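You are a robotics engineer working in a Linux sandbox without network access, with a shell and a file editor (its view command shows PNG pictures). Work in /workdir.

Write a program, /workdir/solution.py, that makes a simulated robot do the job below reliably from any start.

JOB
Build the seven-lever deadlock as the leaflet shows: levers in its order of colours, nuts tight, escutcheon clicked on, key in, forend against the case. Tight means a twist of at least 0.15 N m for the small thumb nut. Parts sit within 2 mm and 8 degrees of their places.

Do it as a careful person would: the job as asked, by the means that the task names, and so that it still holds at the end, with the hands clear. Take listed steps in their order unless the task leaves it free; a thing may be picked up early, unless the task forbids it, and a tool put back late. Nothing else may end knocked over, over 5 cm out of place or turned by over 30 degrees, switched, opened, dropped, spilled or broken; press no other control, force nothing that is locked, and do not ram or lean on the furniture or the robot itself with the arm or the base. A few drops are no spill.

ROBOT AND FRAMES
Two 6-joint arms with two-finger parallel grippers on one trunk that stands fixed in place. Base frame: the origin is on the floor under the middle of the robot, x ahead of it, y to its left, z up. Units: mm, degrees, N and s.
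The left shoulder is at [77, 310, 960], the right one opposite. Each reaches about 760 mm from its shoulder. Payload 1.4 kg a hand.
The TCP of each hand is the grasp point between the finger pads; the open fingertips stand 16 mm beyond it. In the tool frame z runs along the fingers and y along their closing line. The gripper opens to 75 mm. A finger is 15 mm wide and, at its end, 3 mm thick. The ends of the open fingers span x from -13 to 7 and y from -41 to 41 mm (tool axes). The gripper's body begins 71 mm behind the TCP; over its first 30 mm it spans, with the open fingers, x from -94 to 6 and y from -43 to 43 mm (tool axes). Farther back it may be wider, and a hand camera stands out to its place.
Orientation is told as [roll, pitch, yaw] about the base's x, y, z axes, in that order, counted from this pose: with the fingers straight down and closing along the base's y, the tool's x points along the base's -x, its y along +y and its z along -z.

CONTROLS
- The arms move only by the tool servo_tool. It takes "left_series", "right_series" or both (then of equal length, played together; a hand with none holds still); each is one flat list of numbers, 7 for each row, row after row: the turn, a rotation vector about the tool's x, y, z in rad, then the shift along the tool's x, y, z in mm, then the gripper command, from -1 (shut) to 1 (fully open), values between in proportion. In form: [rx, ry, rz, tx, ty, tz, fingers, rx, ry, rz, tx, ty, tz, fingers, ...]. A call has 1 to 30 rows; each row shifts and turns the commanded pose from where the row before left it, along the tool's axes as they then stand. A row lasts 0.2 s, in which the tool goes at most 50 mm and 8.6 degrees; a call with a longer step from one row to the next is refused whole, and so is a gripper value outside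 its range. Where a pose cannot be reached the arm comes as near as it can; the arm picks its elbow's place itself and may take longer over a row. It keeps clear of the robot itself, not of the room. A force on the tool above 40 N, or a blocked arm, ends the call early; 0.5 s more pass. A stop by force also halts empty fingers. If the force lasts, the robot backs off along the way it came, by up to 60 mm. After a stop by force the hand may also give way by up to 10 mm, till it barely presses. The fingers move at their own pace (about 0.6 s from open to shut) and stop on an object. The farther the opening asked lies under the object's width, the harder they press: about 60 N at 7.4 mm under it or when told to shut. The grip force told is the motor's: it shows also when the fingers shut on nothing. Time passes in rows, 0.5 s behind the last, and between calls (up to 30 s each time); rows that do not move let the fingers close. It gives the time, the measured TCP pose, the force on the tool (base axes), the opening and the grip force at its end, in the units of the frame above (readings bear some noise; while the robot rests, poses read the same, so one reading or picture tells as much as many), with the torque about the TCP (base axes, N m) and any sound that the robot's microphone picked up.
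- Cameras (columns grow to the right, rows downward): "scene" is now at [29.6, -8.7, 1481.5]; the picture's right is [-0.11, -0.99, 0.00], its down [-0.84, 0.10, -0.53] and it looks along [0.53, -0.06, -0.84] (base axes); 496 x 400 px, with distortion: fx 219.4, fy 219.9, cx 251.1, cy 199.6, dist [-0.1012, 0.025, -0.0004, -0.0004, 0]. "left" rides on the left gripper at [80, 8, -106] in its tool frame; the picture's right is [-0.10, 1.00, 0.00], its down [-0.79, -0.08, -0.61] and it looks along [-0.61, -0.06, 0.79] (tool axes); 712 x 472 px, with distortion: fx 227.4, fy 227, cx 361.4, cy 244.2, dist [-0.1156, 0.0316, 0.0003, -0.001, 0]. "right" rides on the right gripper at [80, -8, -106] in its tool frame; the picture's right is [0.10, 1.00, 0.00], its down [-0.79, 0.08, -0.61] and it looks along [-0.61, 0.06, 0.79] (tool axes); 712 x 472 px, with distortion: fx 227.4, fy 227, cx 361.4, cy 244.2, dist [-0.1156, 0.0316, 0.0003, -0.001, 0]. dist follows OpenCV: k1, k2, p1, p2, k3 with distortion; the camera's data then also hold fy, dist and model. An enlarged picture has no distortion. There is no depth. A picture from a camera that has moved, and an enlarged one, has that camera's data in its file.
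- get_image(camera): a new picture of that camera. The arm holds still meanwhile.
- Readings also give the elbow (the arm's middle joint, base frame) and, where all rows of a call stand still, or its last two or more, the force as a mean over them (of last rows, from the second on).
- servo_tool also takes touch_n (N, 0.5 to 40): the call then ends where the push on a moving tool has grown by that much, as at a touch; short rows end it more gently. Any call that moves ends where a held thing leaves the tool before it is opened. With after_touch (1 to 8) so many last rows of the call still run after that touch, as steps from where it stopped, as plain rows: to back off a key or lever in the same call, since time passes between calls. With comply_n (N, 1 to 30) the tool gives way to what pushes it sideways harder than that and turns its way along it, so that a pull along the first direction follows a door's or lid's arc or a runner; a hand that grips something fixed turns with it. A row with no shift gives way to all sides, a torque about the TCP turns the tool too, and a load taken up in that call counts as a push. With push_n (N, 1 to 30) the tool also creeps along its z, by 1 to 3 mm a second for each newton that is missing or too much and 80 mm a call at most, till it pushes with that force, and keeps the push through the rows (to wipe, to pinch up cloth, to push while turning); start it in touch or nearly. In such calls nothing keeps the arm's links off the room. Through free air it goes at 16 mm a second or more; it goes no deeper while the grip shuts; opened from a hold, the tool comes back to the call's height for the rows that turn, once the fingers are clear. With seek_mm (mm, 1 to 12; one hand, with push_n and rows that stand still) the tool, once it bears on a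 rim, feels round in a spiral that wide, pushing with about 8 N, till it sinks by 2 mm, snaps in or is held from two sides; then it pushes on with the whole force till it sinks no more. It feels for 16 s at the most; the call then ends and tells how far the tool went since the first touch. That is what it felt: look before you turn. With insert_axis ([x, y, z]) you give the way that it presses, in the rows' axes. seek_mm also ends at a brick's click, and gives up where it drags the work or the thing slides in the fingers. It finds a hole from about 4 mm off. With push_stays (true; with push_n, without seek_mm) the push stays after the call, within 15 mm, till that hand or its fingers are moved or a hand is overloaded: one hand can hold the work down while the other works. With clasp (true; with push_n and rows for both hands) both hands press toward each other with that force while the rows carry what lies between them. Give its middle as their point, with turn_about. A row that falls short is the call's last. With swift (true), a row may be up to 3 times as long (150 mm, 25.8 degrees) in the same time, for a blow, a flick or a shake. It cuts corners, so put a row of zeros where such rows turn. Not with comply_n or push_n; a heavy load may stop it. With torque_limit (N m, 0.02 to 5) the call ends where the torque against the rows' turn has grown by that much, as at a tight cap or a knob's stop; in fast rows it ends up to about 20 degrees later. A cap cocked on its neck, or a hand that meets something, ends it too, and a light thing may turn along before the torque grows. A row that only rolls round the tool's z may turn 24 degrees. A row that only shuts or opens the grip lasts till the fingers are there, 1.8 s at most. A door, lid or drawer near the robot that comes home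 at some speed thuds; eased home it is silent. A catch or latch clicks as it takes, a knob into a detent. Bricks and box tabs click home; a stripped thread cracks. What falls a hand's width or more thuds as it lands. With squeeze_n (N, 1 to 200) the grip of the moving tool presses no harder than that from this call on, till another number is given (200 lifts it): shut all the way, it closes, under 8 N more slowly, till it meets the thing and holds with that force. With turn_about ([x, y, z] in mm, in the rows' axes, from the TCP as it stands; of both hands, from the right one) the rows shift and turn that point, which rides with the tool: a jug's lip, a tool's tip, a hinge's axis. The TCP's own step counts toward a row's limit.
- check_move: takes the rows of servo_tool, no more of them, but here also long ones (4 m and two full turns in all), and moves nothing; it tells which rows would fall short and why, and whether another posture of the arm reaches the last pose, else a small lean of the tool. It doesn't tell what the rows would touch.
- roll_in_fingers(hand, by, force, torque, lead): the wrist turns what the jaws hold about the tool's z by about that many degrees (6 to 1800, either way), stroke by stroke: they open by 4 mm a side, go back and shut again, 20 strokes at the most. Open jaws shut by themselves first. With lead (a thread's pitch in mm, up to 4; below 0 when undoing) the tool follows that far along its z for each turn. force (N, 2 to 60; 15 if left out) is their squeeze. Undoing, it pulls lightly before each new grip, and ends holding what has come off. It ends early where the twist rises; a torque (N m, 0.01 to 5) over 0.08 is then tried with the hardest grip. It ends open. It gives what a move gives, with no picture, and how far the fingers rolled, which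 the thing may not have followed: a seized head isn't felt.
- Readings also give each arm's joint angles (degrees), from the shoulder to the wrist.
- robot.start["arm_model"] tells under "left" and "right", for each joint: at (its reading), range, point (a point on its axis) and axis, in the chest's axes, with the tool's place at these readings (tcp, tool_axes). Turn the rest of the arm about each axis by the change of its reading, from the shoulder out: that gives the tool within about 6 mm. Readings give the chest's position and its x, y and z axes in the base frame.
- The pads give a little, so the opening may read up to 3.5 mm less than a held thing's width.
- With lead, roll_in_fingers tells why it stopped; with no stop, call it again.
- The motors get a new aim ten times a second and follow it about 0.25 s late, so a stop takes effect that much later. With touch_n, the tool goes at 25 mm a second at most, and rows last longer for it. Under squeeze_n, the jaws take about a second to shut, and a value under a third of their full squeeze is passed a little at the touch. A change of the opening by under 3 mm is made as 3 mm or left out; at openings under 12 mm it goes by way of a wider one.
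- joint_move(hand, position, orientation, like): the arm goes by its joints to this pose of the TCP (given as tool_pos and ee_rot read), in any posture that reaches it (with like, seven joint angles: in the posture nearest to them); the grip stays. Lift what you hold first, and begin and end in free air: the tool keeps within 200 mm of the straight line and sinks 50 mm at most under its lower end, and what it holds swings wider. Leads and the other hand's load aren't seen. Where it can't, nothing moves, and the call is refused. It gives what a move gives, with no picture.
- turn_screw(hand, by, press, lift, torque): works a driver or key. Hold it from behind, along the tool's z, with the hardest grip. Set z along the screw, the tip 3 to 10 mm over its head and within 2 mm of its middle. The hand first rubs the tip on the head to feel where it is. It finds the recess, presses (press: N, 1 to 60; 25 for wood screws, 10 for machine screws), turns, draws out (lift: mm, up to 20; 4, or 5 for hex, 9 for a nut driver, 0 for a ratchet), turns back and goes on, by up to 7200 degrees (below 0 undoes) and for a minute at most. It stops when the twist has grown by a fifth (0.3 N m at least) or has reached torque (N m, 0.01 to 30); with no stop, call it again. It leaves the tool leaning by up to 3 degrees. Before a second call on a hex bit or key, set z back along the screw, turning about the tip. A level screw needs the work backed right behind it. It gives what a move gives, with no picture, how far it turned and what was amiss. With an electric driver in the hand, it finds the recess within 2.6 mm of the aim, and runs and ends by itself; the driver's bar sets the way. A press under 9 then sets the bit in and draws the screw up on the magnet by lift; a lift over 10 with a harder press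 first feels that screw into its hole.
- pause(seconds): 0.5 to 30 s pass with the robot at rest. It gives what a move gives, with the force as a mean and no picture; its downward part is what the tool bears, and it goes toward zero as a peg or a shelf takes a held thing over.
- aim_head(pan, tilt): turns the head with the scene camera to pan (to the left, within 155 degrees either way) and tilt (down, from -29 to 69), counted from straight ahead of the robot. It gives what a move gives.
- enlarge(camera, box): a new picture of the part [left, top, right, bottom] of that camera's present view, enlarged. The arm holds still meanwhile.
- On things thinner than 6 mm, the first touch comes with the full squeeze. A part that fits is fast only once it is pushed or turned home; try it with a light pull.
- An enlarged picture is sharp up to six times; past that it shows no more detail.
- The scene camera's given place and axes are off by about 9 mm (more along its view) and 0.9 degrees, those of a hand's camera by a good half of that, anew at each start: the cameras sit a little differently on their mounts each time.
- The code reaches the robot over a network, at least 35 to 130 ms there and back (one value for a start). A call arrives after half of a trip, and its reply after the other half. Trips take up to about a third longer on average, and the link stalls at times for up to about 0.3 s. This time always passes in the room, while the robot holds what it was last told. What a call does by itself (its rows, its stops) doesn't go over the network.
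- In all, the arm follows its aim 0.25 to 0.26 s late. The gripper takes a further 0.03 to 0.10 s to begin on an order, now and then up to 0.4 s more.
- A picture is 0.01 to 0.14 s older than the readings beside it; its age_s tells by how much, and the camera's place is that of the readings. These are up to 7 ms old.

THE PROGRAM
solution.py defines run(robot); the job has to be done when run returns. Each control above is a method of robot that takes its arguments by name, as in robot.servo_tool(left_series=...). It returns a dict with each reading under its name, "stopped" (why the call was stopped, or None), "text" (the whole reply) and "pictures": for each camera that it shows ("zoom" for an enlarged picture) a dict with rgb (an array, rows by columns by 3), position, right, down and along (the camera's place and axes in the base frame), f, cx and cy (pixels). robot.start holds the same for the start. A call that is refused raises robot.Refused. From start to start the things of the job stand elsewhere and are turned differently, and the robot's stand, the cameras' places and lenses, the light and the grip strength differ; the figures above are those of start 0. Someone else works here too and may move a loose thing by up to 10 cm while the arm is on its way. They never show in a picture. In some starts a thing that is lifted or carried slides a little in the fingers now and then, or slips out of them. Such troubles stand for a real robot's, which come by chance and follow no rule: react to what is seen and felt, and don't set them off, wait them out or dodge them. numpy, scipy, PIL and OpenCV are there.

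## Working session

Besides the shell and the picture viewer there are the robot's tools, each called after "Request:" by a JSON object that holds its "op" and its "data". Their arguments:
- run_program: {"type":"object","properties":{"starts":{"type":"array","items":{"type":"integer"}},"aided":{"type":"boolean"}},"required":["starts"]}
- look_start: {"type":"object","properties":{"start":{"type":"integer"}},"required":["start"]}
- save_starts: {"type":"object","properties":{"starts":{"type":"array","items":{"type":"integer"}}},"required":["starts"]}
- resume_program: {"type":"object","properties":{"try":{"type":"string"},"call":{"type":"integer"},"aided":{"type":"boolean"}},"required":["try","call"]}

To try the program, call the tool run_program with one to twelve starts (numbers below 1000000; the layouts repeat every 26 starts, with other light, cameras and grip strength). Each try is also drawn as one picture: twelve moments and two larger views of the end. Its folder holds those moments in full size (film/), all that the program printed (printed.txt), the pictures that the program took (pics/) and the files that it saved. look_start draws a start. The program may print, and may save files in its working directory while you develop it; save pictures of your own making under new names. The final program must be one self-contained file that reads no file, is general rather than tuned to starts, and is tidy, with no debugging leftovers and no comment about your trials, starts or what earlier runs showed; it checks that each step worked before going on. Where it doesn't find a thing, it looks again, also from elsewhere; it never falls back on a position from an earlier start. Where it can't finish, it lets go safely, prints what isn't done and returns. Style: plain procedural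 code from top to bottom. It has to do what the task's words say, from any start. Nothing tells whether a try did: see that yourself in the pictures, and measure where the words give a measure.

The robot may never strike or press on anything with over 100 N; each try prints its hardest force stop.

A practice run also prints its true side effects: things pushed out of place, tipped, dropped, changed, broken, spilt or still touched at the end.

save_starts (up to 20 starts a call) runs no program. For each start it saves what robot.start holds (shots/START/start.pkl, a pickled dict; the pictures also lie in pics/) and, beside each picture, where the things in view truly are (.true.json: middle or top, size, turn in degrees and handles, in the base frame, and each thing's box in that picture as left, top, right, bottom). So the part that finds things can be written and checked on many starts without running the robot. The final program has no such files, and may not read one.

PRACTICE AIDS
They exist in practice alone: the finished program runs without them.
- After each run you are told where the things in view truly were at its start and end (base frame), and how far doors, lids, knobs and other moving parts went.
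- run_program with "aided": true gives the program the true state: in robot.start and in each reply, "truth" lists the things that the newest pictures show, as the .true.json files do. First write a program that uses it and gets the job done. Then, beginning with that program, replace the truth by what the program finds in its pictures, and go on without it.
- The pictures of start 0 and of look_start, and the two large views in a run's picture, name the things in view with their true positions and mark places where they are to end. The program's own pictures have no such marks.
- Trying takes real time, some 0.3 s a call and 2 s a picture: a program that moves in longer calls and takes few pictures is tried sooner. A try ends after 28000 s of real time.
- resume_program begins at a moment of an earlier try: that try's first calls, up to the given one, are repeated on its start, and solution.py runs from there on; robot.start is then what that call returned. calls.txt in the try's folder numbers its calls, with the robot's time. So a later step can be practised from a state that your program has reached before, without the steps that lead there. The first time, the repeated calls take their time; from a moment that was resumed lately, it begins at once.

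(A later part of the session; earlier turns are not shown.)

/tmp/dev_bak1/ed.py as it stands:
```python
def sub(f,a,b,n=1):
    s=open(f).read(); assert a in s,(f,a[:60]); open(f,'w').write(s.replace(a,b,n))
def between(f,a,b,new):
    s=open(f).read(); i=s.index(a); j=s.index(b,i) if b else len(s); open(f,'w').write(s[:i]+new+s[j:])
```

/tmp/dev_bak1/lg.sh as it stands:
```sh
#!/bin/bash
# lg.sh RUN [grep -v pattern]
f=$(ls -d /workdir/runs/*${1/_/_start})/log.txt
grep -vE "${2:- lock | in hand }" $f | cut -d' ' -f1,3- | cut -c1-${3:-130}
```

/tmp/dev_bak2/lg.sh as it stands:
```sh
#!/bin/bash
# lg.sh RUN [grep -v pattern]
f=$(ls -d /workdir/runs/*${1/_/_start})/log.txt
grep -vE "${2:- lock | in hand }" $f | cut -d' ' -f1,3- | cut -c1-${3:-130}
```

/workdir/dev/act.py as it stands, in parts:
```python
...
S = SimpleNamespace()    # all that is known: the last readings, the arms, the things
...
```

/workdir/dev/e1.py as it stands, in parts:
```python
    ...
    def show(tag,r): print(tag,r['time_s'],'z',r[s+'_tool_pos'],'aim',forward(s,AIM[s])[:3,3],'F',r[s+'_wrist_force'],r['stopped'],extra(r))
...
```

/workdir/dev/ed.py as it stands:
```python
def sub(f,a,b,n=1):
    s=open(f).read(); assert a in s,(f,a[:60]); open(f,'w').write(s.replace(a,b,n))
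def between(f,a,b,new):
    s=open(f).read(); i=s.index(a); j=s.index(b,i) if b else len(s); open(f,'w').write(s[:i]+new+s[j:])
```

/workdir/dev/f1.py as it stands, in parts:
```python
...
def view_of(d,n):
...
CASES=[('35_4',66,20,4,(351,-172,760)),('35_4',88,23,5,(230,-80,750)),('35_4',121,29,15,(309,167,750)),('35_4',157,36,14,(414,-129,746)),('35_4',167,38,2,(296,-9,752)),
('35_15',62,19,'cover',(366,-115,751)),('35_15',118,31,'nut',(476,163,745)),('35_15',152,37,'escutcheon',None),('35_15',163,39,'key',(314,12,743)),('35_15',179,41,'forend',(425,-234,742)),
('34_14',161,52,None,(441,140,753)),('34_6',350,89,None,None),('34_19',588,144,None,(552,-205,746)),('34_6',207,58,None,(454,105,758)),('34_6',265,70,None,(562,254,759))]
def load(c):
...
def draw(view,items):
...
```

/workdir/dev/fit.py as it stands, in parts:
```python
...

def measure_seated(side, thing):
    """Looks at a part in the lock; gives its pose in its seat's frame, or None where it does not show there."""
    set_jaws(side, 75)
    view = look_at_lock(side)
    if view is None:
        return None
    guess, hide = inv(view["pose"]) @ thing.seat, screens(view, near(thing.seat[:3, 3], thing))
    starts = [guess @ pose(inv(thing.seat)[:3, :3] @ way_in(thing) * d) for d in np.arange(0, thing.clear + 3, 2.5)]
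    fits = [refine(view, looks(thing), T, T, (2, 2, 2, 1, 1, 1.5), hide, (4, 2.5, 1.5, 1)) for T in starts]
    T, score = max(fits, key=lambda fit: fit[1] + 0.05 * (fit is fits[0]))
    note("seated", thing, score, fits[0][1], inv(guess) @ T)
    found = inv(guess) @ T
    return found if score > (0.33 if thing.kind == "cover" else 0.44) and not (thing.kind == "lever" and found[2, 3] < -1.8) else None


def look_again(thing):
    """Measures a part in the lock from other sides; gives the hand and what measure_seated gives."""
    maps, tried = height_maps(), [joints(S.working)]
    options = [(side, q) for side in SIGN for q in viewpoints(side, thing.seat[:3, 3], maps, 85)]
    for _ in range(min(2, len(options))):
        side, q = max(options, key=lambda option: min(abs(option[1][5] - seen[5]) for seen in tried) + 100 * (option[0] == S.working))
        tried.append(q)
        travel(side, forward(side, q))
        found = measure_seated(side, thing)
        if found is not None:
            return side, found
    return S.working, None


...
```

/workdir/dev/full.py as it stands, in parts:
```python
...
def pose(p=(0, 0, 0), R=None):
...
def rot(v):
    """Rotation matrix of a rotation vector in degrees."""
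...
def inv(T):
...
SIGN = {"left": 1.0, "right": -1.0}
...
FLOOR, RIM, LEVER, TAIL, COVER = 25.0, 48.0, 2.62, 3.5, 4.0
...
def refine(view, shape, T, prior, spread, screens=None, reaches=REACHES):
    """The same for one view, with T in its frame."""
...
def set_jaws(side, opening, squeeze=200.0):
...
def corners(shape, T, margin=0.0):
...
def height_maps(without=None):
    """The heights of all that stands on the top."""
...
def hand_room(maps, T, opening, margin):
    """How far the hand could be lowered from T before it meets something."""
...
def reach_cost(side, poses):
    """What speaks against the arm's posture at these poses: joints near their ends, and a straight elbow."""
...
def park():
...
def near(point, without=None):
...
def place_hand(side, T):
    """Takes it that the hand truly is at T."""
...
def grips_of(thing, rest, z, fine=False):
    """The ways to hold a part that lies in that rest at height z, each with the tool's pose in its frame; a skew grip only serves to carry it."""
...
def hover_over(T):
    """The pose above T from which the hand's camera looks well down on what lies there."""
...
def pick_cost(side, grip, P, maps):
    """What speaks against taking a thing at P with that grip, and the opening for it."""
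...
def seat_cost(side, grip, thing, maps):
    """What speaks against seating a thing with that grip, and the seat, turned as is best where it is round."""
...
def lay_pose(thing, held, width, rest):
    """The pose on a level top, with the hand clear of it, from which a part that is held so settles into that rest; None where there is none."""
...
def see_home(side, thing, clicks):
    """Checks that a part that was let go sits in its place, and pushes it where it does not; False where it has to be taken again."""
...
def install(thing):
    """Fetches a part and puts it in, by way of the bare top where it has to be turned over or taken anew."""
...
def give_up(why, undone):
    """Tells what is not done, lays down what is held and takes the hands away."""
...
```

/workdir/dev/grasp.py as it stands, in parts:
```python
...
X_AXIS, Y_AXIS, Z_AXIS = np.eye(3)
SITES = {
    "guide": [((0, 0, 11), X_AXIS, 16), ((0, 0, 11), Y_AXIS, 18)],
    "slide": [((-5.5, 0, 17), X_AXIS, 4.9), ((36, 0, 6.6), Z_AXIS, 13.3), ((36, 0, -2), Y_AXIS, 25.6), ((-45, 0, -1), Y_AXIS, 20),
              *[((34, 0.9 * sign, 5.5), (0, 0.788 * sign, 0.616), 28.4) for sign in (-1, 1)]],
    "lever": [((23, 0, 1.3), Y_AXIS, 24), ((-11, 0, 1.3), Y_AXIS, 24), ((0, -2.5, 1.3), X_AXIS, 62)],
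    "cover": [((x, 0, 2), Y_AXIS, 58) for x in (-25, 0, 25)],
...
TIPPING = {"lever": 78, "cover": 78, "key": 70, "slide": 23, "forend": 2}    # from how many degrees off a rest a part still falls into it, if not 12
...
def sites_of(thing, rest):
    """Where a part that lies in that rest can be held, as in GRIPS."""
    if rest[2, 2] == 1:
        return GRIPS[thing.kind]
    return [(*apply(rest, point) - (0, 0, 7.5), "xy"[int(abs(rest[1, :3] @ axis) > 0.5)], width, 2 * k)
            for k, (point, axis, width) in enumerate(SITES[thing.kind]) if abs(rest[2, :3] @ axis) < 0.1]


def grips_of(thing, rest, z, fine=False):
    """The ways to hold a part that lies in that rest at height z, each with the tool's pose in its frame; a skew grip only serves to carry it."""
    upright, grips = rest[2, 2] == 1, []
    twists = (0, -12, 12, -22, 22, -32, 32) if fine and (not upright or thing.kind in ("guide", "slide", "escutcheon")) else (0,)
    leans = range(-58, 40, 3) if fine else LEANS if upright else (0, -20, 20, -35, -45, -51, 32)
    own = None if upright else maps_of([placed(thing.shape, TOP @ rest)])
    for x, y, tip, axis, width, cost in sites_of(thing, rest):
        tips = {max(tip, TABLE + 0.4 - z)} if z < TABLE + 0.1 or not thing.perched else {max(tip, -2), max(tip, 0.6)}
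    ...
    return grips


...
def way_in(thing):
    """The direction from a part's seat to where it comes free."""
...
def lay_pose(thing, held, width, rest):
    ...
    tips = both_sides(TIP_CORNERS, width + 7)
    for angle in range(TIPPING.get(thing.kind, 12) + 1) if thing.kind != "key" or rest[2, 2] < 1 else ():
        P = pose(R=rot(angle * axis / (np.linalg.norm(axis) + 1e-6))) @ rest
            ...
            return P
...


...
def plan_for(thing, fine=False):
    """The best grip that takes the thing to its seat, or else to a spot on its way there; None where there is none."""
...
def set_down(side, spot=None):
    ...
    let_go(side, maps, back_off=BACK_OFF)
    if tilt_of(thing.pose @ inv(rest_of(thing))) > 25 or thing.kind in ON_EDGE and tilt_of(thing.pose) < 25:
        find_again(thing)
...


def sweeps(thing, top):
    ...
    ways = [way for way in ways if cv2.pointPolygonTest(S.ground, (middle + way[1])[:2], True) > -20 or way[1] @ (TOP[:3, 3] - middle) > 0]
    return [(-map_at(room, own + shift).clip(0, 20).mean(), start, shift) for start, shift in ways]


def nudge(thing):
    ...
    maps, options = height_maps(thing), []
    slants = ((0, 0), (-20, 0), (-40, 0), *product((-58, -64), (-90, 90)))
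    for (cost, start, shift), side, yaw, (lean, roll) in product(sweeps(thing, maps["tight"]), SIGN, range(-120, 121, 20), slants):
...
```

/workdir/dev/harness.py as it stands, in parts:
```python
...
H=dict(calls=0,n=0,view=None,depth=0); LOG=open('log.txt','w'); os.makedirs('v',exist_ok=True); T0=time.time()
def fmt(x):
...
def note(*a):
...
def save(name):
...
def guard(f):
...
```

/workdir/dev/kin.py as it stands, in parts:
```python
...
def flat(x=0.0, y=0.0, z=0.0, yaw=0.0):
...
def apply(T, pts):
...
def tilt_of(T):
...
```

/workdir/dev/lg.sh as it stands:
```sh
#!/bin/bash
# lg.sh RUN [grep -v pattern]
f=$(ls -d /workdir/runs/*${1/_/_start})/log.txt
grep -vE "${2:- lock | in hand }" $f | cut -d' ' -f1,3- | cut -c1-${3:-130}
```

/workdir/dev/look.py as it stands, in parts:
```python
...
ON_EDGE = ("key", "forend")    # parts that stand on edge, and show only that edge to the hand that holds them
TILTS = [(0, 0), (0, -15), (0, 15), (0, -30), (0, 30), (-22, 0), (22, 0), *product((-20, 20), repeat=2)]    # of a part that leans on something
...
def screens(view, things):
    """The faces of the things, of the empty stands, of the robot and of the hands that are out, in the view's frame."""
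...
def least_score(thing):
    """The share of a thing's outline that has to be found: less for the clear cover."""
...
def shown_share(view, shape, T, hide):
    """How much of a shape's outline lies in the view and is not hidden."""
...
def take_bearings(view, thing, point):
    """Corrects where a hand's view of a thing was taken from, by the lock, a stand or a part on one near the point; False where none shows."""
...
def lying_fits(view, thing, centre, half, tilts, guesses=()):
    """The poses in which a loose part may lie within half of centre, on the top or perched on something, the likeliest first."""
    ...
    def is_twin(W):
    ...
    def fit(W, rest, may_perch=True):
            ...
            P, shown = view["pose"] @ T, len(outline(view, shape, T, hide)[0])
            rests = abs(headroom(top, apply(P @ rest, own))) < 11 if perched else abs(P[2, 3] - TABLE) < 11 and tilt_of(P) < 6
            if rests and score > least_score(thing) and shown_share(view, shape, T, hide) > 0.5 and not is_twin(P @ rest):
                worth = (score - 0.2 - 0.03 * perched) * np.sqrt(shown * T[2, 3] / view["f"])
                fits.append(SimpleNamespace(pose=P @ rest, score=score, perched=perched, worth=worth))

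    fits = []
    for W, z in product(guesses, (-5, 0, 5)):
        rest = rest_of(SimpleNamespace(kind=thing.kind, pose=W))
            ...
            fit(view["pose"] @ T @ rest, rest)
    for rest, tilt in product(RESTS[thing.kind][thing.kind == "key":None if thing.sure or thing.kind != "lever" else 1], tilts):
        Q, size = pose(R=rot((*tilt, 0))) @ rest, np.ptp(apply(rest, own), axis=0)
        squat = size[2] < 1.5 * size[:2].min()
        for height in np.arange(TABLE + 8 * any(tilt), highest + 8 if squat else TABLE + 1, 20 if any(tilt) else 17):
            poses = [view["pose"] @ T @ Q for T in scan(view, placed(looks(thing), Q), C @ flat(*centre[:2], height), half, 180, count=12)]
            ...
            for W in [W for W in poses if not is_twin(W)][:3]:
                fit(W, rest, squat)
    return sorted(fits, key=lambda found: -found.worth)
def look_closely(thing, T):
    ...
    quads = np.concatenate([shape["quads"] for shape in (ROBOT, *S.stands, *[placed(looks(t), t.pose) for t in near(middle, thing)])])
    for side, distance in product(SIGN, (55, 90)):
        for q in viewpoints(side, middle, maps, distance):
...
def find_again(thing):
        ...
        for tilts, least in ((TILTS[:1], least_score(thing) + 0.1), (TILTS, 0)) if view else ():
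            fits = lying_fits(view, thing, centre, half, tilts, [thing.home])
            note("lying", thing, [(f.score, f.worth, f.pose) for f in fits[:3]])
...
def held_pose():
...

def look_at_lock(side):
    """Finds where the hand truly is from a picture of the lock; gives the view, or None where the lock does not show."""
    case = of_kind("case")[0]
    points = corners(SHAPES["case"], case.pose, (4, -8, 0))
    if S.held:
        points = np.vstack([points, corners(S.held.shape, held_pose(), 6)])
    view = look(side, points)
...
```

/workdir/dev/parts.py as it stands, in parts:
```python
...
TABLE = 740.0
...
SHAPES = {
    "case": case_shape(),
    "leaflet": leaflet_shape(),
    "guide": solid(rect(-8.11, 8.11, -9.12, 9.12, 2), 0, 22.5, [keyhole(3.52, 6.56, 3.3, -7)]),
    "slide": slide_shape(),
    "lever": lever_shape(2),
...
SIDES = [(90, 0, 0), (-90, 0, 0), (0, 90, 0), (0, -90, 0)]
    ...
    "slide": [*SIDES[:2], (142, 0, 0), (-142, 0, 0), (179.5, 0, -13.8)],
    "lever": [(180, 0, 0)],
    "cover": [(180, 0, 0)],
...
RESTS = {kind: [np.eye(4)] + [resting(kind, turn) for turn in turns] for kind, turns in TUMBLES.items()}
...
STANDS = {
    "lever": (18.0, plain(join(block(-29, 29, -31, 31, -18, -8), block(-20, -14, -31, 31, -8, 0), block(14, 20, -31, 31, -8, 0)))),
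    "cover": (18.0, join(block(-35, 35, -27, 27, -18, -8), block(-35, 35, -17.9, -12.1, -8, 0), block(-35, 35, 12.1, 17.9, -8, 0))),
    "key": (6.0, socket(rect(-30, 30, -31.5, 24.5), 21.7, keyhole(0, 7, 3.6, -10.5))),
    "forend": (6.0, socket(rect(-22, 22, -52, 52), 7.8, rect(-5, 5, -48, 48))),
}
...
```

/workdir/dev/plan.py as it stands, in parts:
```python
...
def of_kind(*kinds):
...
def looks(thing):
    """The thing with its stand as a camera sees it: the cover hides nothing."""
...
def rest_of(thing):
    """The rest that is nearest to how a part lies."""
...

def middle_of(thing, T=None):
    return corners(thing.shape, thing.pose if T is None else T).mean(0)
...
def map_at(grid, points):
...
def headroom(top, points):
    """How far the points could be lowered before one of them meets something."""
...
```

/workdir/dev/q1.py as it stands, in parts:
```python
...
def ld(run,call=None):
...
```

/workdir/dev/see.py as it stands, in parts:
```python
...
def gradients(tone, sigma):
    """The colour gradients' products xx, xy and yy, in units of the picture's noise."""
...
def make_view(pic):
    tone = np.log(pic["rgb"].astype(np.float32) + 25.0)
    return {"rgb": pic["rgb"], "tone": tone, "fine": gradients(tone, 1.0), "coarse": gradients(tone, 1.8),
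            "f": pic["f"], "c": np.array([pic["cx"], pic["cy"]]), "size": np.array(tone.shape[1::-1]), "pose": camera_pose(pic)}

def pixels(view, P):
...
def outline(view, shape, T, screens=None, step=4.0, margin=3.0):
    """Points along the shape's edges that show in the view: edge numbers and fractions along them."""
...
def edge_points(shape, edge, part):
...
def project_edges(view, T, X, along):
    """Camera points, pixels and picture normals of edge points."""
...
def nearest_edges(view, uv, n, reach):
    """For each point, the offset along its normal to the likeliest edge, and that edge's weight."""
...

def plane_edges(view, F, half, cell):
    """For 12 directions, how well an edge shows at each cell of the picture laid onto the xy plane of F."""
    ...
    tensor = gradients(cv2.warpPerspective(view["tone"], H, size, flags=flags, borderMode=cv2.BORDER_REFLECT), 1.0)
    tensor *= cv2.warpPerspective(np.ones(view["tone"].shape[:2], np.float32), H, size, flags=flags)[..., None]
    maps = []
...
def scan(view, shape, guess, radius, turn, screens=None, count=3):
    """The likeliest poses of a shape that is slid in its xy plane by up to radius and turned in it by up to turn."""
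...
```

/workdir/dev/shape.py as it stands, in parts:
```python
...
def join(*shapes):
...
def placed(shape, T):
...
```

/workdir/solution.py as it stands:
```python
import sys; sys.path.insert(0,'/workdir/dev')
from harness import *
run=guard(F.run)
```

View /workdir/pics/m.png

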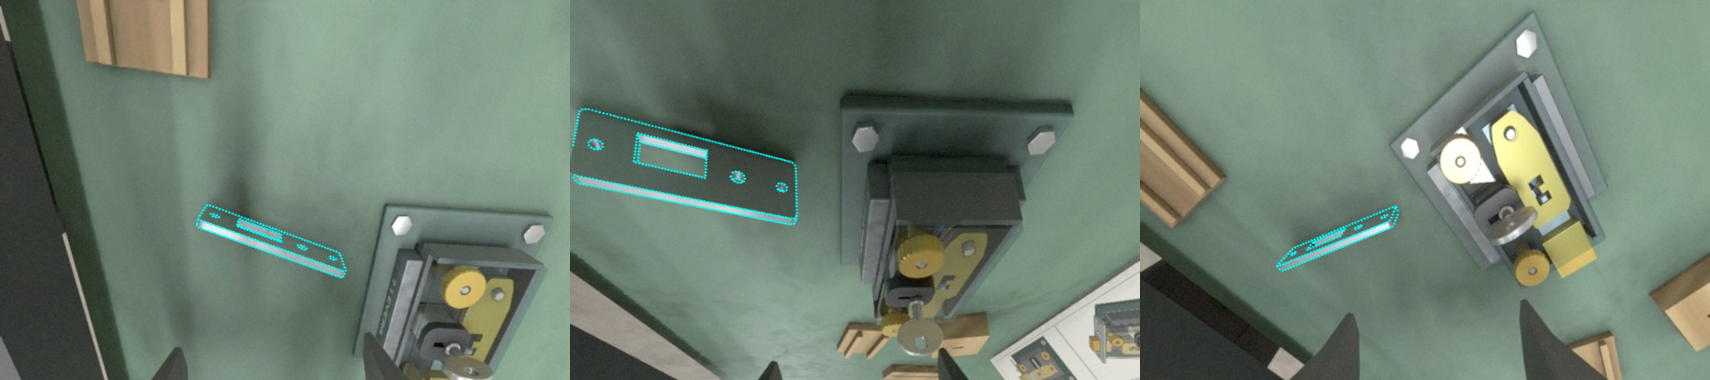

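```bash
cd /workdir/dev; mkdir -p bak52; cp kin.py shape.py parts.py see.py act.py plan.py look.py grasp.py fit.py job.py bak52/; cat > e.py <<'E'
from ed import *
sub('see.py','''def plane_edges(view, F, half, cell):''','''def weakest_share(view, shape, T, screens):
    """The share of a shape's outline that is found among its edges of the direction where that is least."""
    _, uv, n = project_edges(view, T, *edge_points(shape, *outline(view, shape, T, screens)))
    facing = (n @ [np.cos(np.arange(8) * np.pi / 8), np.sin(np.arange(8) * np.pi / 8)]) ** 4
    return (nearest_edges(view, uv, n, 1)[1] @ facing / facing.sum(0)).min()


def blanked(view, quads):
    """The view with what the faces (camera frame) cover left out of scans."""
    mask = np.ones(view["tone"].shape[:2], np.float32)
    for quad in pixels(view, quads[quads[..., 2].min(1) > 15]):
        cv2.fillConvexPoly(mask, np.int32(quad), 0)
    return {**view, "mask": cv2.erode(mask, np.ones((9, 9), np.uint8))}


def plane_edges(view, F, half, cell):''')
sub('see.py','cv2.warpPerspective(np.ones(view["tone"].shape[:2], np.float32), H, size, flags=flags)','cv2.warpPerspective(view["mask"], H, size, flags=flags)')
sub('see.py','''    mask = np.ones(view["tone"].shape[:2], np.float32)
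''','''    mask = view["mask"].copy()
''')
sub('see.py','''"coarse": gradients(tone, 1.8),
''','''"coarse": gradients(tone, 1.8), "mask": np.ones_like(tone[..., 0]),
''')
sub('look.py','''                fits.append(SimpleNamespace(pose=P @ rest, score=score, perched=perched, worth=worth))''','''                fits.append(SimpleNamespace(pose=P @ rest, score=score, perched=perched, worth=worth, weak=weakest_share(view, shape, T, hide)))''')
sub('look.py','''    for rest, tilt in product(RESTS[thing.kind][thing.kind == "key":None if thing.sure or thing.kind != "lever" else 1], tilts):
''','''    rests = RESTS[thing.kind][thing.kind == "key":None if thing.sure or thing.kind != "lever" else 1]
    bare = blanked(view, screens(view, [t for t in S.things if t is not thing]))
    for rest in rests:
        for T in scan(bare, placed(looks(thing), rest), C @ flat(*centre[:2], TABLE), half, 180):
            fit(view["pose"] @ T @ rest, rest, False)
    for rest, tilt in product(rests, tilts):
''')
sub('look.py','''            rests = abs(headroom(top, apply(P @ rest, own))) < 11 if perched else abs(P[2, 3] - TABLE) < 11 and tilt_of(P) < 6
            if rests and score''','''            borne = abs(headroom(top, apply(P @ rest, own))) < 11 if perched else abs(P[2, 3] - TABLE) < 11 and tilt_of(P) < 6
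            if borne and score''')
E
python3 e.py; python3 build.py
cat > f8.py <<'E'
from f1 import *
F.note=lambda *a: None
CS=[('52_63',726,n,'forend',(274,-5,757)) for n in (176,178,180,181,195,205,221,225)]+[('36_2',190,42,'key',(459,-50,743)),('36_2',190,43,'key',(423,-60,743)),('36_2',190,75,'key',(423,-60,743))]+[('36_9',116,n,None,(412,134,759)) for n in (37,38,40,42)]+CASES
for c in CS[int(sys.argv[1])::2]:
    view,t,tr=load(c); t.sure=True; t0=time.time(); centre=tr+(20,-15,0)
    if c[0]=='52_63' and c[2]>179: centre=np.array((410,150,740.))
    for u in S.things:
        if u.kind!='lever': u.shape=SHAPES[u.kind]
        if u.stand is not None: u.stand=STANDS[u.kind][1]
    take_bearings(view,t,tr)
    for tl in (TILTS[:1],TILTS):
        fits=lying_fits(view,t,centre,80,tl)
        if fits and fits[0].score>least_score(t)+.1: break
    print(c[0],c[2],t.kind[:3],f'{time.time()-t0:.0f}s',end=' ')
    good=[f for f in fits if np.linalg.norm(middle_of(t,f.pose)-tr)<12]; bad=[f for f in fits if np.linalg.norm(middle_of(t,f.pose)-tr)>=12]
    for nm,l in(('ok',good[:1]),('BAD',bad[:3])): print(nm,' | '.join('s%.2f k%.2f w%.1f%s'%(f.score,getattr(f,'weak',0),f.worth,'P'*bool(f.perched)) for f in l),end='  ')
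    print(flush=True)
E
cd /tmp/w; (OMP_NUM_THREADS=1 timeout 560 python3 /workdir/dev/f8.py 0 > a.txt 2>&1 &  OMP_NUM_THREADS=1 timeout 560 python3 /workdir/dev/f8.py 1 > b.txt 2>&1; wait); cat a.txt b.txt
```

```text
2363 lines
52_63 176 for 5s ok s0.70 k0.51 w5.4  BAD   
52_63 180 for 8s ok   BAD   
52_63 195 for 13s ok   BAD s0.48 k0.21 w2.9P | s0.48 k0.22 w2.8P | s0.45 k0.22 w2.6P  
52_63 221 for 19s ok   BAD s0.45 k0.01 w2.4P  
36_2 42 key 1s ok s0.65 k0.63 w4.0  BAD   
36_2 75 key 7s ok s0.62 k0.58 w3.9  BAD   
36_9 38 lev 5s ok s0.71 k0.63 w4.5P  BAD   
36_9 42 lev 4s ok s0.75 k0.68 w4.9P  BAD   
35_4 23 sli 7s ok s0.78 k0.68 w6.9  BAD   
35_4 36 esc 3s ok s0.67 k0.65 w4.3  BAD   
35_15 19 cov 12s ok s0.44 k0.40 w2.5P  BAD s0.49 k0.32 w3.3P | s0.42 k0.30 w2.5P | s0.41 k0.32 w2.4P  
35_15 37 esc 2s ok   BAD s0.71 k0.62 w3.8 | s0.71 k0.62 w3.8 | s0.59 k0.53 w2.8  
35_15 41 for 4s ok s0.79 k0.66 w7.0  BAD s0.54 k0.29 w4.0 | s0.54 k0.29 w4.0  
34_6 89 cov 7s ok s0.55 k0.50 w4.3P  BAD   
34_6 58 lev 2s ok s0.55 k0.51 w3.0P  BAD   
52_63 178 for 5s ok s0.65 k0.39 w4.6  BAD   
52_63 181 for 9s ok   BAD s0.51 k0.16 w2.7P  
52_63 205 for 5s ok   BAD s0.57 k0.16 w3.6P | s0.56 k0.17 w3.6P | s0.54 k0.17 w3.3P  
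52_63 225 for 16s ok   BAD s0.49 k0.17 w2.1P | s0.46 k0.01 w2.0P  
36_2 43 key 7s ok s0.64 k0.59 w4.2  BAD   
36_9 37 lev 1s ok s0.92 k0.83 w6.5P  BAD s0.50 k0.25 w2.5P  
36_9 40 lev 8s ok s0.83 k0.76 w5.6P  BAD   
35_4 20 cov 1s ok s0.72 k0.69 w6.2P  BAD s0.53 k0.49 w3.2 | s0.51 k0.47 w3.1 | s0.51 k0.46 w3.0  
35_4 29 nut 2s ok s0.65 k0.59 w2.4  BAD   
35_4 38 key 4s ok s0.56 k0.51 w2.9  BAD   
35_15 31 nut 1s ok s0.62 k0.52 w2.5  BAD   
35_15 39 key 6s ok s0.52 k0.49 w2.8  BAD s0.47 k0.42 w1.8 | s0.49 k0.45 w1.7P  
34_14 52 lev 8s ok   BAD s0.71 k0.67 w4.3P | s0.69 k0.66 w3.9P | s0.62 k0.62 w3.6P  
34_19 144 esc 2s ok s0.66 k0.62 w4.0  BAD   
34_6 70 lev 1s ok s0.59 k0.54 w3.3P  BAD   
```

```bash
cd /workdir/dev; ./lg.sh 52_64 ' lock |bearings|lying|in hand' 150 | awk '$1>150 && $1<330' | head -70
```

```text
154 v43 set down lever [0.1 -0.8 -0.1|0.1 -0.0 0.1]
155 v43 let go 0.00 0.70 12
157 v43 plan lever left [-0.0 -3.8 17.0|-122.0 122.0 10.7] 0.40 0.89 75 None
160 v44 locate lever (0.79) [0.0 0.6 -0.7|0.2 -0.1 0.9]
163 v44 at grip [0.3 -0.2 0.4|-0.1 0.1 -0.4]
164 v44 gripped 61.00 62
168 v45 ! servo_tool stopped in row 6 (left hand): the held thing left the tool; the commanded pose is now the measured one 
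168 v45 SLIPPED lever [482.5 54.7 796.8|0.1 -0.2 -90.0]
169 v45 ! servo_tool stopped in row 1 (left hand): the held thing left the tool; the commanded pose is now the measured one 
173 v46 seated lever 0.68 0.68 [0.1 -0.8 -1.8|-0.1 0.6 -0.2]
173 v46 CHECKPOINT lever real 367
173 v46 plan lever left [-0.0 -3.8 14.6|-122.0 122.0 10.7] 0.40 2.09 75 None
177 v47 locate lever (0.77) [-1.8 -1.6 -1.3|0.0 0.0 1.0]
181 v47 at grip [0.3 -0.1 0.6|-0.1 -0.0 -0.1]
182 v47 gripped 61.00 62
188 v50 peck 0 0.20 [1.9 -2.1 15.2|0.5 0.3 -0.2]
190 v51 peck 1 0.47 [1.2 1.1 15.5|0.2 0.0 -0.2]
192 v52 peck 2 -6.32 [-0.3 -0.2 8.7|0.0 -0.0 0.3]
193 v52 sink 0 8.72 5.43 0.31 (2.90 -2.00 5.00)
193 v52 before release 2.49 (5.43 0.31)
194 v52 let go -10.66 0.38 5
198 v53 seated lever 0.60 0.60 [-0.3 0.2 -1.3|0.6 -0.2 1.2]
198 v53 CHECKPOINT lever real 435
198 v53 plan lever left [-0.0 -3.8 14.6|-122.0 122.0 10.7] 0.40 1.81 75 None
200 v54 locate lever (0.70) [-0.5 -0.5 -0.9|0.1 -0.1 0.5]
204 v54 at grip [-0.6 0.9 0.4|-0.1 0.0 0.1]
205 v54 gripped 61.00 62
211 v57 peck 0 -0.10 [-0.1 -2.0 12.3|0.4 0.2 -0.4]
213 v58 peck 1 -5.68 [-0.2 0.3 6.7|0.6 -0.1 -0.0]
214 v58 sink 0 6.74 0.40 0.31 (-2.60 1.40 0.80)
214 v58 before release 2.28 (0.40 0.31)
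215 v58 let go -7.92 0.30 5
219 v59 seated lever 0.35 0.35 [-0.0 -0.6 -1.7|-0.2 0.1 0.1]
222 v60 seated lever 0.74 0.74 [-0.4 0.6 -1.5|0.4 0.7 -0.5]
222 v60 CHECKPOINT lever real 497
222 v60 plan lever left [-0.0 -3.8 14.6|-122.0 122.0 10.7] 0.40 1.54 75 None
224 v61 locate lever (0.71) [-1.2 -0.5 -1.6|0.1 0.0 -0.2]
227 v61 at grip [0.4 0.5 -1.1|-0.2 0.1 -0.1]
228 v61 gripped 61.00 62
234 v64 peck 0 1.43 [1.8 -0.7 11.2|0.6 0.3 -0.2]
236 v65 peck 1 0.83 [1.2 0.2 10.6|0.8 -0.1 -0.1]
238 v66 peck 2 0.59 [-0.3 -0.4 10.4|0.3 -0.1 0.0]
240 v67 peck 3 0.50 [-0.2 -0.3 10.3|0.3 -0.2 -0.2]
242 v68 peck 4 0.35 [-0.5 -1.9 10.1|-0.1 -0.1 0.2]
244 v69 peck 5 0.21 [0.7 2.6 10.0|-0.1 -0.2 -0.2]
246 v70 peck 6 0.54 [-0.8 0.3 10.3|-0.1 -0.2 -0.1]
247 v70 watch right 101 (0.21 [340.0 -218.5 880.0|-74.8 122.5 27.2])
253 v74 peck 0 3.54 [0.6 0.0 13.3|-0.1 -0.3 -0.2]
256 v76 peck 1 0.50 [-0.1 0.4 10.3|0.4 -0.3 -0.0]
259 v78 peck 2 0.46 [-0.1 -1.2 10.3|0.0 -0.3 -0.3]
262 v80 peck 3 0.40 [-0.6 -0.6 10.2|0.1 -0.2 0.3]
265 v82 peck 4 0.35 [0.2 0.5 10.1|0.1 -0.1 0.2]
268 v84 peck 5 0.26 [-1.0 0.3 10.1|-0.4 -0.2 -0.1]
271 v86 peck 6 0.37 [0.0 -1.8 10.2|-0.3 -0.0 -0.3]
274 v88 peck 7 0.37 [1.0 1.8 10.2|0.4 -0.1 0.2]
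277 v90 peck 8 0.41 [1.3 0.1 10.2|0.3 -0.4 -0.1]
280 v92 peck 9 0.39 [-0.8 -0.4 10.2|0.3 -0.2 0.1]
283 v94 peck 10 0.41 [0.0 -0.8 10.2|0.1 -0.4 0.1]
286 v96 peck 11 0.48 [0.7 0.1 10.3|0.4 -0.4 -0.0]
289 v98 peck 12 0.29 [-1.0 0.9 10.1|-0.3 -0.3 -0.3]
292 v100 peck 13 0.28 [0.4 2.0 10.1|0.2 -0.4 0.2]
298 v104 peck 0 2.67 [-2.2 1.4 12.5|0.5 -0.3 0.1]
301 v106 peck 1 0.29 [0.5 0.9 10.1|0.1 0.1 0.0]
304 v108 peck 2 0.45 [1.2 0.5 10.3|0.3 -0.6 -0.0]
307 v110 peck 3 0.31 [-0.4 0.3 10.1|0.5 -0.4 0.2]
310 v112 peck 4 0.39 [-0.7 -0.3 10.2|0.4 -0.4 -0.0]
313 v114 peck 5 0.30 [-0.6 -0.2 10.1|0.4 -0.1 -0.2]
316 v116 peck 6 0.29 [-0.6 -2.7 10.1|0.1 -0.1 -0.2]
319 v118 peck 7 0.29 [0.5 -0.4 10.1|0.2 -0.1 0.2]
322 v120 peck 8 0.29 [-0.7 -0.7 10.1|0.3 -0.3 0.2]
```

```bash
cd /workdir/dev; cat > e.py <<'E'
from ed import *
between('look.py','            if borne and score','    fits = []\n    for W, z','''            if borne and score > least_score(thing) and shown_share(view, shape, T, hide) > 0.5 and not is_twin(P @ rest):
                worth = (score - 0.2 - 0.03 * perched) * np.sqrt(shown * T[2, 3] / view["f"])
                if weakest_share(view, shape, T, hide) > 0.55 * score:
                    fits.append(SimpleNamespace(pose=P @ rest, score=score, perched=perched, worth=worth))

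''')
sub('look.py','fits = lying_fits(view, thing, centre, half, tilts, [thing.home])','fits = lying_fits(view, thing, centre, half, tilts, [thing.home, thing.pose])')
E
python3 e.py; python3 build.py; python3 raw.py 3 0.8 52_64:46 52_64:53 52_64:60
```

```text
2364 lines
```

View /workdir/pics/m.png

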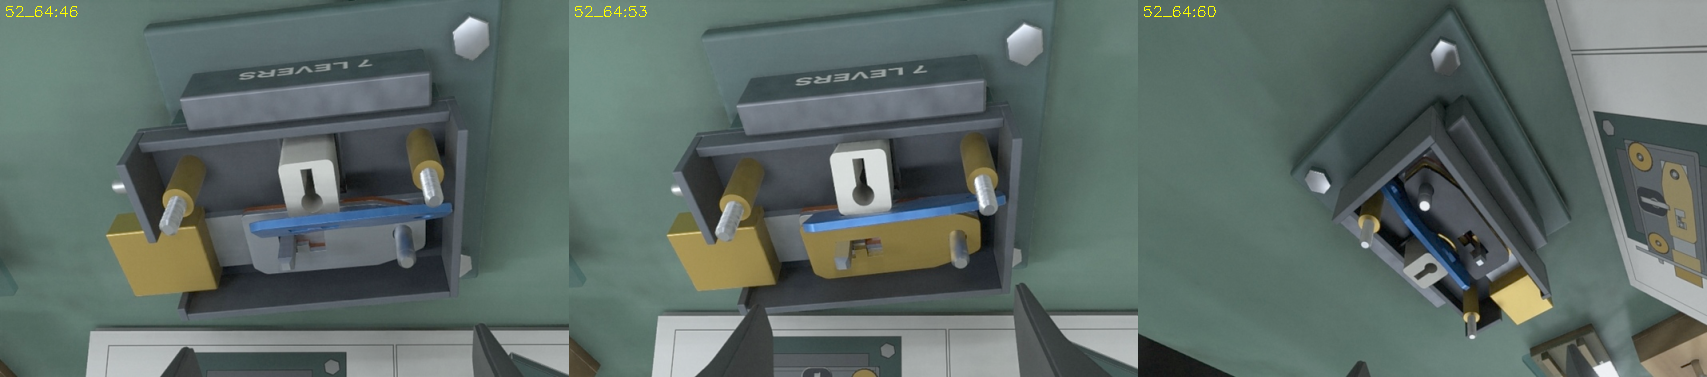

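```bash
cd /workdir/dev; cat > s5.py <<'E'
from f1 import *
F.note=lambda *a: None
for s in (68,53,54,57,58,59,60,62,63,64,65,66):
    d=f'/workdir/runs/052_start{s}'; out=[]
    for l in open(d+'/log.txt'):
        w=l.split()
        if len(w)>4 and w[3]=='seated' and w[4]=='lever':
            call,n=int(w[0]),int(w[2][1:]); cs=sorted(int(p.split('_')[-1][:-4]) for p in glob.glob(d+'/cp_*.pkl')); c=min(x for x in cs if x>=call)
            ld(f'52_{s}',c); t=[t for t in S.order if t.built][-1]; t.built=False; view=view_of(d,n); S.working=view['name']; S.watching=None
            F.place_hand(view['name'],view['pose']@inv(S.arms[view['name']].mount)); S.now[view['name']+'_opening']=75
            g,hide=inv(view['pose'])@t.seat,screens(view,near(t.seat[:3,3],t))
            hide2=screens(view,[u for u in near(t.seat[:3,3],t) if u.kind!='lever'])
            fits=[refine(view,t.shape,g@flat(z=z),g@flat(z=z),(.2,.2,2,.3,.3,3),hide2,(4,2.5,1.5,1)) for z in (0,-LEVER)]
            out.append('/'.join('%.1f'%(inv(g)@T)[2,3]+':%02d'%(100*sc) for T,sc in fits))
    print(s,*out)
E
cd /tmp/w; python3 /workdir/dev/s5.py
```

```text
68 0.5:63/0.5:62 0.7:74/0.7:75 0.7:65/-0.3:39 1.0:74/0.4:46 -0.0:67/-2.4:44 0.1:78/0.1:77 0.4:70/-1.2:36
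53 1.0:65/-1.5:28 0.7:68/0.6:68 0.6:67/-0.3:48 1.1:72/-0.2:45 0.1:66/-2.2:39 0.3:79/0.2:77 0.5:70/0.5:71
54 0.5:70/0.4:70 -0.1:77/-0.1:77 0.2:78/0.1:76 0.2:84/0.1:84 -0.3:66/-0.4:66 0.2:84/0.1:84 0.3:76/0.3:76
57 0.7:64/0.6:65 -0.7:54/-0.8:56 -0.2:74/-0.3:75 0.9:71/0.8:71 -0.3:73/-0.3:73 0.9:71/0.8:71 0.6:67/0.5:67
58 1.0:59/-1.3:34 -0.1:79/-2.5:26 -0.2:72/-2.6:42 0.0:80/-2.4:37 0.1:59/-2.2:39 -0.1:83/-0.1:85 -0.1:81/-2.6:44
59 0.8:63/-1.3:41 0.9:76/-1.4:40 0.4:71/0.3:74 0.6:72/0.5:73 0.4:62/0.3:62 0.4:79/0.3:79 1.0:75/0.3:53
60 0.1:68/0.1:68 -0.0:76/-0.1:77 0.4:76/0.4:76 0.2:77/0.2:77 0.3:71/-2.1:40 0.3:84/-2.1:45 -0.6:74/-0.6:74
62 0.7:73/-1.8:37 0.2:79/-1.9:35 0.7:65/-1.7:38 0.8:81/-1.8:37 0.1:62/-2.2:39 -0.3:81/-0.3:81 -0.1:82/-2.7:38
63 1.5:60/-0.3:33 0.9:68/0.9:70 0.1:81/0.1:82 0.5:74/0.4:74 -0.3:73/-0.4:73 -0.2:83/-0.2:83 0.3:69/-1.2:43
64 0.3:71/0.2:72 0.0:78/-0.0:77 -2.8:63/-2.9:64 -1.1:53/-1.2:55 -2.3:33/-2.4:33 -2.6:71/-2.7:72
65 0.5:61/0.4:61 1.1:62/1.0:63 1.0:64/0.2:48 0.6:68/0.5:67 0.1:65/-2.1:42 -0.4:62/-0.4:61 0.6:68/-1.6:39
66 0.6:65/-1.5:39 1.0:76/-2.0:27 1.1:61/-1.2:38 0.6:80/-1.3:30 -0.1:70/-2.4:41 0.2:84/-2.4:39 0.7:77/-2.6:38
```

```bash
cd /workdir/dev; cat > e.py <<'E'
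from ed import *
sub('parts.py','"lever": [(180, 0, 0)],','"lever": [(180, 0, 0), *SIDES[:2]],')
sub('grasp.py','''((0, -2.5, 1.3), X_AXIS, 62)],''','''((0, -2.5, 1.3), X_AXIS, 62),
              *[((x, y, 1.3), Z_AXIS, LEVER) for x in (0, -16, 22) for y in (-13, 13)]],''')
sub('grasp.py','''width, 2 * k)
            for k, (point, axis, width) in enumerate(SITES[thing.kind]) if abs(rest[2, :3] @ axis) < 0.1]''','''width, min(2 * k, 10))
            for k, (point, axis, width) in enumerate(SITES[thing.kind]) if abs(rest[2, :3] @ axis) < 0.1 and apply(rest, point)[2] > 0]''')
sub('grasp.py','''    for angle in range(TIPPING.get(thing.kind, 12) + 1) if thing.kind != "key" or rest[2, 2] < 1 else ():''','''    falls = thing.kind in ("key", "lever") and not is_squat(thing, rest)
    for angle in () if falls else range(TIPPING.get(thing.kind, 12) + 1):''')
sub('grasp.py','> 25 or thing.kind in ON_EDGE and tilt_of(thing.pose) < 25:','> 25 or not is_squat(thing, rest_of(thing)):')
sub('plan.py','''def middle_of(''','''def is_squat(thing, rest):
    """Whether a part lies steadily in that rest, rather than standing on a narrow side."""
    size = np.ptp(apply(rest, thing.shape["quads"]), axis=(0, 1))
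    return size[2] < 1.5 * size[:2].min()


def middle_of(''')
sub('look.py','''        Q, size = pose(R=rot((*tilt, 0))) @ rest, np.ptp(apply(rest, own), axis=0)
        squat = size[2] < 1.5 * size[:2].min()
        for height in np.arange(TABLE + 8 * any(tilt), highest + 8 if squat else TABLE + 1, 20 if any(tilt) else 17):''','''        Q, may_perch = pose(R=rot((*tilt, 0))) @ rest, thing.kind == "lever" or is_squat(thing, rest)
        for height in np.arange(TABLE + 8 * any(tilt), highest + 8 if may_perch else TABLE + 1, 20 if any(tilt) else 17):''')
sub('look.py','fit(W, rest, squat)','fit(W, rest, may_perch)')
sub('look.py','for side, distance in product(SIGN, (55, 90)):','for side, distance in product(SIGN, (55, 90, 220)):')
sub('look.py','''def look_at_lock(side):
    """Finds where the hand truly is from a picture of the lock; gives the view, or None where the lock does not show."""
    case = of_kind("case")[0]
    points = corners(SHAPES["case"], case.pose, (4, -8, 0))
    if S.held:
        points = np.vstack([points, corners(S.held.shape, held_pose(), 6)])''','''def look_at_lock(side, seated=None):
    """Finds where the hand truly is from a picture of the lock; gives the view, or None where the lock does not show."""
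    case = of_kind("case")[0]
    points = corners(SHAPES["case"], case.pose, (4, -8, 0))
    if S.held or seated:
        points = np.vstack([points, corners(S.held.shape, held_pose(), 6) if S.held else corners(seated.shape, seated.seat, 3)])''')
between('fit.py','def measure_seated','def look_again','''def lever_missing(view, lever):
    """Whether the topmost lever on the pivot lies below this one's seat."""
    seat, hide = inv(view["pose"]) @ lever.seat, screens(view, [t for t in near(lever.seat[:3, 3]) if t.kind != "lever"])
    fits = [refine(view, lever.shape, T, T, (0.2, 0.2, 2, 0.3, 0.3, 3), hide, (4, 2.5, 1.5, 1)) for T in (seat, seat @ flat(z=-LEVER))]
    return (inv(seat) @ max(fits, key=lambda fit: fit[1])[0])[2, 3] < -1.5


def measure_seated(side, thing):
    """Looks at a part in the lock; gives its pose in its seat's frame, or None where it does not show there."""
    set_jaws(side, 75)
    view = look_at_lock(side, thing)
    if view is None:
        return None
    guess, hide = inv(view["pose"]) @ thing.seat, screens(view, near(thing.seat[:3, 3], thing))
    starts = [guess @ pose(inv(thing.seat)[:3, :3] @ way_in(thing) * d) for d in np.arange(0, thing.clear + 3, 2.5)]
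    starts += [guess @ pose(R=rot((*tilt, 0))) for tilt in product((-2, 0, 2), repeat=2) if thing.kind == "key"]
    fits = [refine(view, looks(thing), T, T, (2, 2, 2, 1, 1, 1.5), hide, (4, 2.5, 1.5, 1)) for T in starts]
    T, score = max(fits, key=lambda fit: fit[1] + 0.05 * (fit is fits[0]))
    note("seated", thing, score, fits[0][1], inv(guess) @ T)
    found = inv(guess) @ T
    if thing.kind == "lever" and found[2, 3] < 0 and lever_missing(view, thing):
        return None
    return found if score > (0.33 if thing.kind in ("cover", "key") else 0.44) else None


''')
sub('grasp.py','leans = range(-58, 40, 3) if fine','leans = (*range(-58, 33, 3), 34, 35, 36, 37, 38) if fine')
sub('grasp.py','slants = ((0, 0), (-20, 0), (-40, 0), *product((-58, -64), (-90, 90)))','slants = ((0, 0), (-20, 0), (-40, 0), (36, 0), *product((-58, -64, 58), (-90, 90)))')
sub('grasp.py','''    return [(-map_at(room, own + shift).clip(0, 20).mean(), start, shift) for start, shift in ways]''','''    return [(0.05 * abs(middle[0] + shift[0] - 400) - map_at(room, own + shift).clip(0, 20).mean(), start, shift) for start, shift in ways]''')
E
python3 e.py; python3 build.py
cat > f9.py <<'E'
from f1 import *
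from harness import fmt
F.note=lambda *a: None
ld('52_54',438); t=[t for t in S.order if not t.built][0]; p=F.plan_for(t); print(p and (p.side,fmt(p.grip.pose),p.here,p.there,fmt(p.spot)))
view,t,tr=load(('52_64',150,46,None,(483,53,785))); t.sure=True; S.now['left_opening']=75; F.place_hand('left',view['pose']@inv(S.arms['left'].mount))
print('missing',lever_missing(view,t)); t.pose=t.seat; ims=[]
for tl in (TILTS[:1],TILTS):
    t0=time.time(); fits=lying_fits(view,t,t.seat[:3,3],40,tl,[t.seat]); print(round(time.time()-t0),[(fmt(f.score),fmt(f.worth),fmt(inv(t.seat)@f.pose)) for f in fits[:4]])
    ims.append(draw(view,[(t.shape,inv(view['pose'])@f.pose) for f in fits[:1]]))
cv2.imwrite('/workdir/pics/m.png',np.hstack(ims))
if fits:
    t.pose,t.perched=fits[0].pose,True; p=F.plan_for(t); print(p and (p.side,fmt(p.grip.pose),p.grip.width,p.here,p.there,fmt(p.spot)))
E
cd /tmp/w; python3 /workdir/dev/f9.py
```

```text
2381 lines
None
missing True
4 []
29 [('0.48', '2.06', '[-6.5 -12.5 7.5|3.2 148.5 -98.9]')]
None
```

View /workdir/pics/m.png

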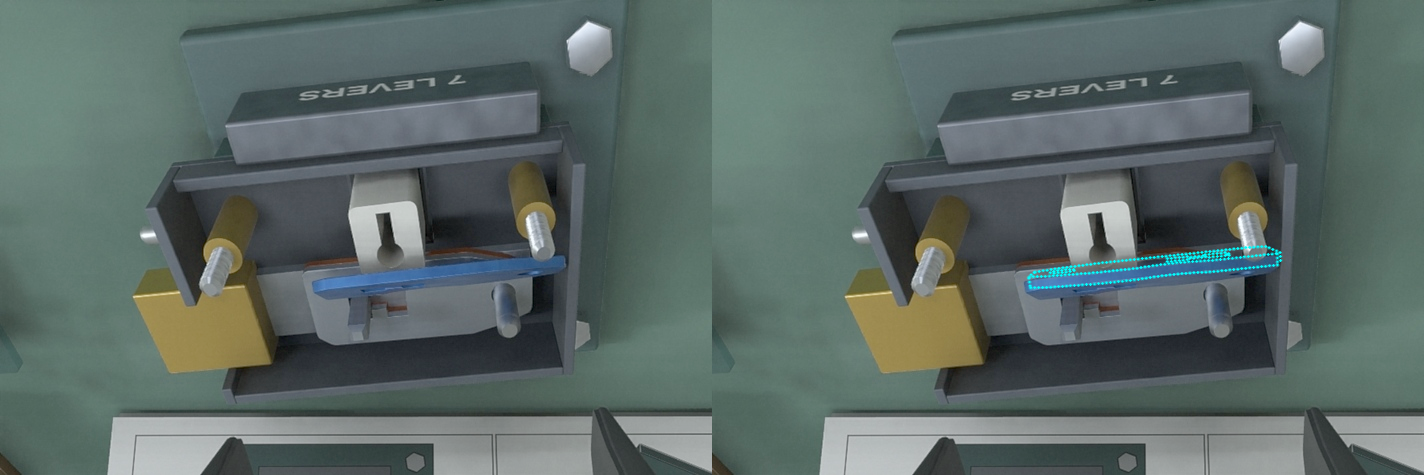

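```bash
cd /workdir/dev; cat > e.py <<'E'
from ed import *
sub('parts.py','"lever": [(180, 0, 0), *SIDES[:2]],','"lever": [(roll, 0, 0) for roll in (180, 50, -50, 90, -90, 130, -130)],')
E
python3 e.py; python3 build.py
cat > p7.py <<'E'
from f1 import *
from harness import fmt
F.note=lambda *a: None
ld('52_54',438); t=[t for t in S.order if not t.built][0]; maps=(height_maps(),height_maps(t)); rest=rest_of(t); print(fmt(t.pose))
for g in grips_of(t,rest,740,True):
    T=t.pose@g.pose
    if 142<tilt_of(T)<147 and T[0,2]<-.5: print(fmt(T),fmt(reach_cost('right',(T,hover_over(T)))),[fmt(hand_room(maps[0],T,o,'near')) for o in (29.5,38.5)],fmt(hand_room(maps[1],T,20.5,'tight')),fmt(pick_cost('right',g,t.pose,maps)),fmt(seat_cost('right',g,t,maps[1])[0]),lay_pose(t,g.pose,g.width,rest) is not None)
E
cd /tmp/w; python3 /workdir/dev/p7.py
cat > /workdir/dev/x5.py <<'E'
from harness import *
def recheck(path,count=1):
    def run(robot):
        load(robot,path); t=[t for t in S.order if t.built][-1]; t.built=False; H['most']=10
        try:
            if not F.see_home(S.working,t,S.clicks): save('found'); F.install(t)
            F.park()
        except F.Stuck as e: F.give_up(e,'rest')
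    return guard(run)
E
printf "import sys; sys.path.insert(0,'/workdir/dev')\nfrom x5 import *\nrun=recheck('/workdir/runs/052_start64/cp_173.pkl')\n" > /workdir/solution.py
```

```text
2381 lines
[186.0 -205.3 740.0|0.0 0.0 -1.3]
[191.9 -205.4 758.7|-1.6 -146.0 -0.5] 0.00 ['-6.34', '-6.34'] -6.34 (inf 0) 0.00 True
[192.1 -205.4 758.7|-1.6 -145.0 -0.5] 0.00 ['-6.12', '-6.12'] -6.12 (inf 0) 0.00 True
[192.2 -205.4 758.6|-1.6 -144.0 -0.5] 0.00 ['-1.89', '-1.89'] 3.00 (inf 0) 0.00 True
[192.4 -205.4 758.5|-1.6 -143.0 -0.5] 0.00 ['-3.74', '-3.74'] 1.46 (inf 0) 0.00 True
[191.6 -203.4 758.7|23.8 -144.3 7.3] 0.00 ['-6.34', '-6.34'] -6.34 (inf 0) 0.00 True
[191.8 -203.3 758.7|23.7 -143.4 7.5] 0.00 ['-6.12', '-6.12'] -6.12 (inf 0) 0.00 True
[191.9 -203.3 758.6|23.5 -142.4 7.6] 0.00 ['-5.94', '-5.94'] -5.94 (inf 0) 0.00 True
[192.0 -203.2 758.5|23.3 -141.4 7.8] 0.00 ['-5.81', '-5.81'] -5.81 (inf 0) 0.00 True
[191.3 -207.3 758.9|-161.8 30.4 54.1] inf ['-123.03', '-134.35'] -92.79 (inf 0) 0.00 True
[190.9 -207.2 759.1|-163.6 30.7 50.0] inf ['-127.60', '-137.09'] -102.90 (inf 0) 0.00 True
[191.7 -205.4 758.9|-170.3 1.9 57.0] inf ['-67.28', '-67.28'] -56.59 (inf 0) 0.00 True
[191.3 -205.4 759.1|-171.8 1.9 52.5] inf ['-80.56', '-80.56'] -71.87 (inf 0) 0.00 True
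[191.4 -203.4 758.9|163.1 26.9 -54.6] inf ['-115.45', '-130.75'] -87.19 (inf 0) 0.00 True
[191.0 -203.6 759.1|164.9 27.2 -50.4] inf ['-123.72', '-133.23'] -101.01 (inf 0) 0.00 True
[191.5 -207.4 758.7|-27.0 -143.9 -8.3] 0.00 ['-6.34', '-6.34'] -6.34 (inf 0) 0.00 True
[191.7 -207.5 758.7|-26.8 -142.9 -8.5] 0.00 ['-6.53', '-6.53'] -6.53 (inf 0) 0.00 True
[191.8 -207.5 758.6|-26.6 -141.9 -8.7] 0.00 ['-8.53', '-8.53'] -8.53 (inf 0) 0.00 True
[191.9 -207.6 758.5|-26.4 -140.9 -8.8] 0.00 ['-10.54', '-10.54'] -10.54 (inf 0) 0.00 True
```

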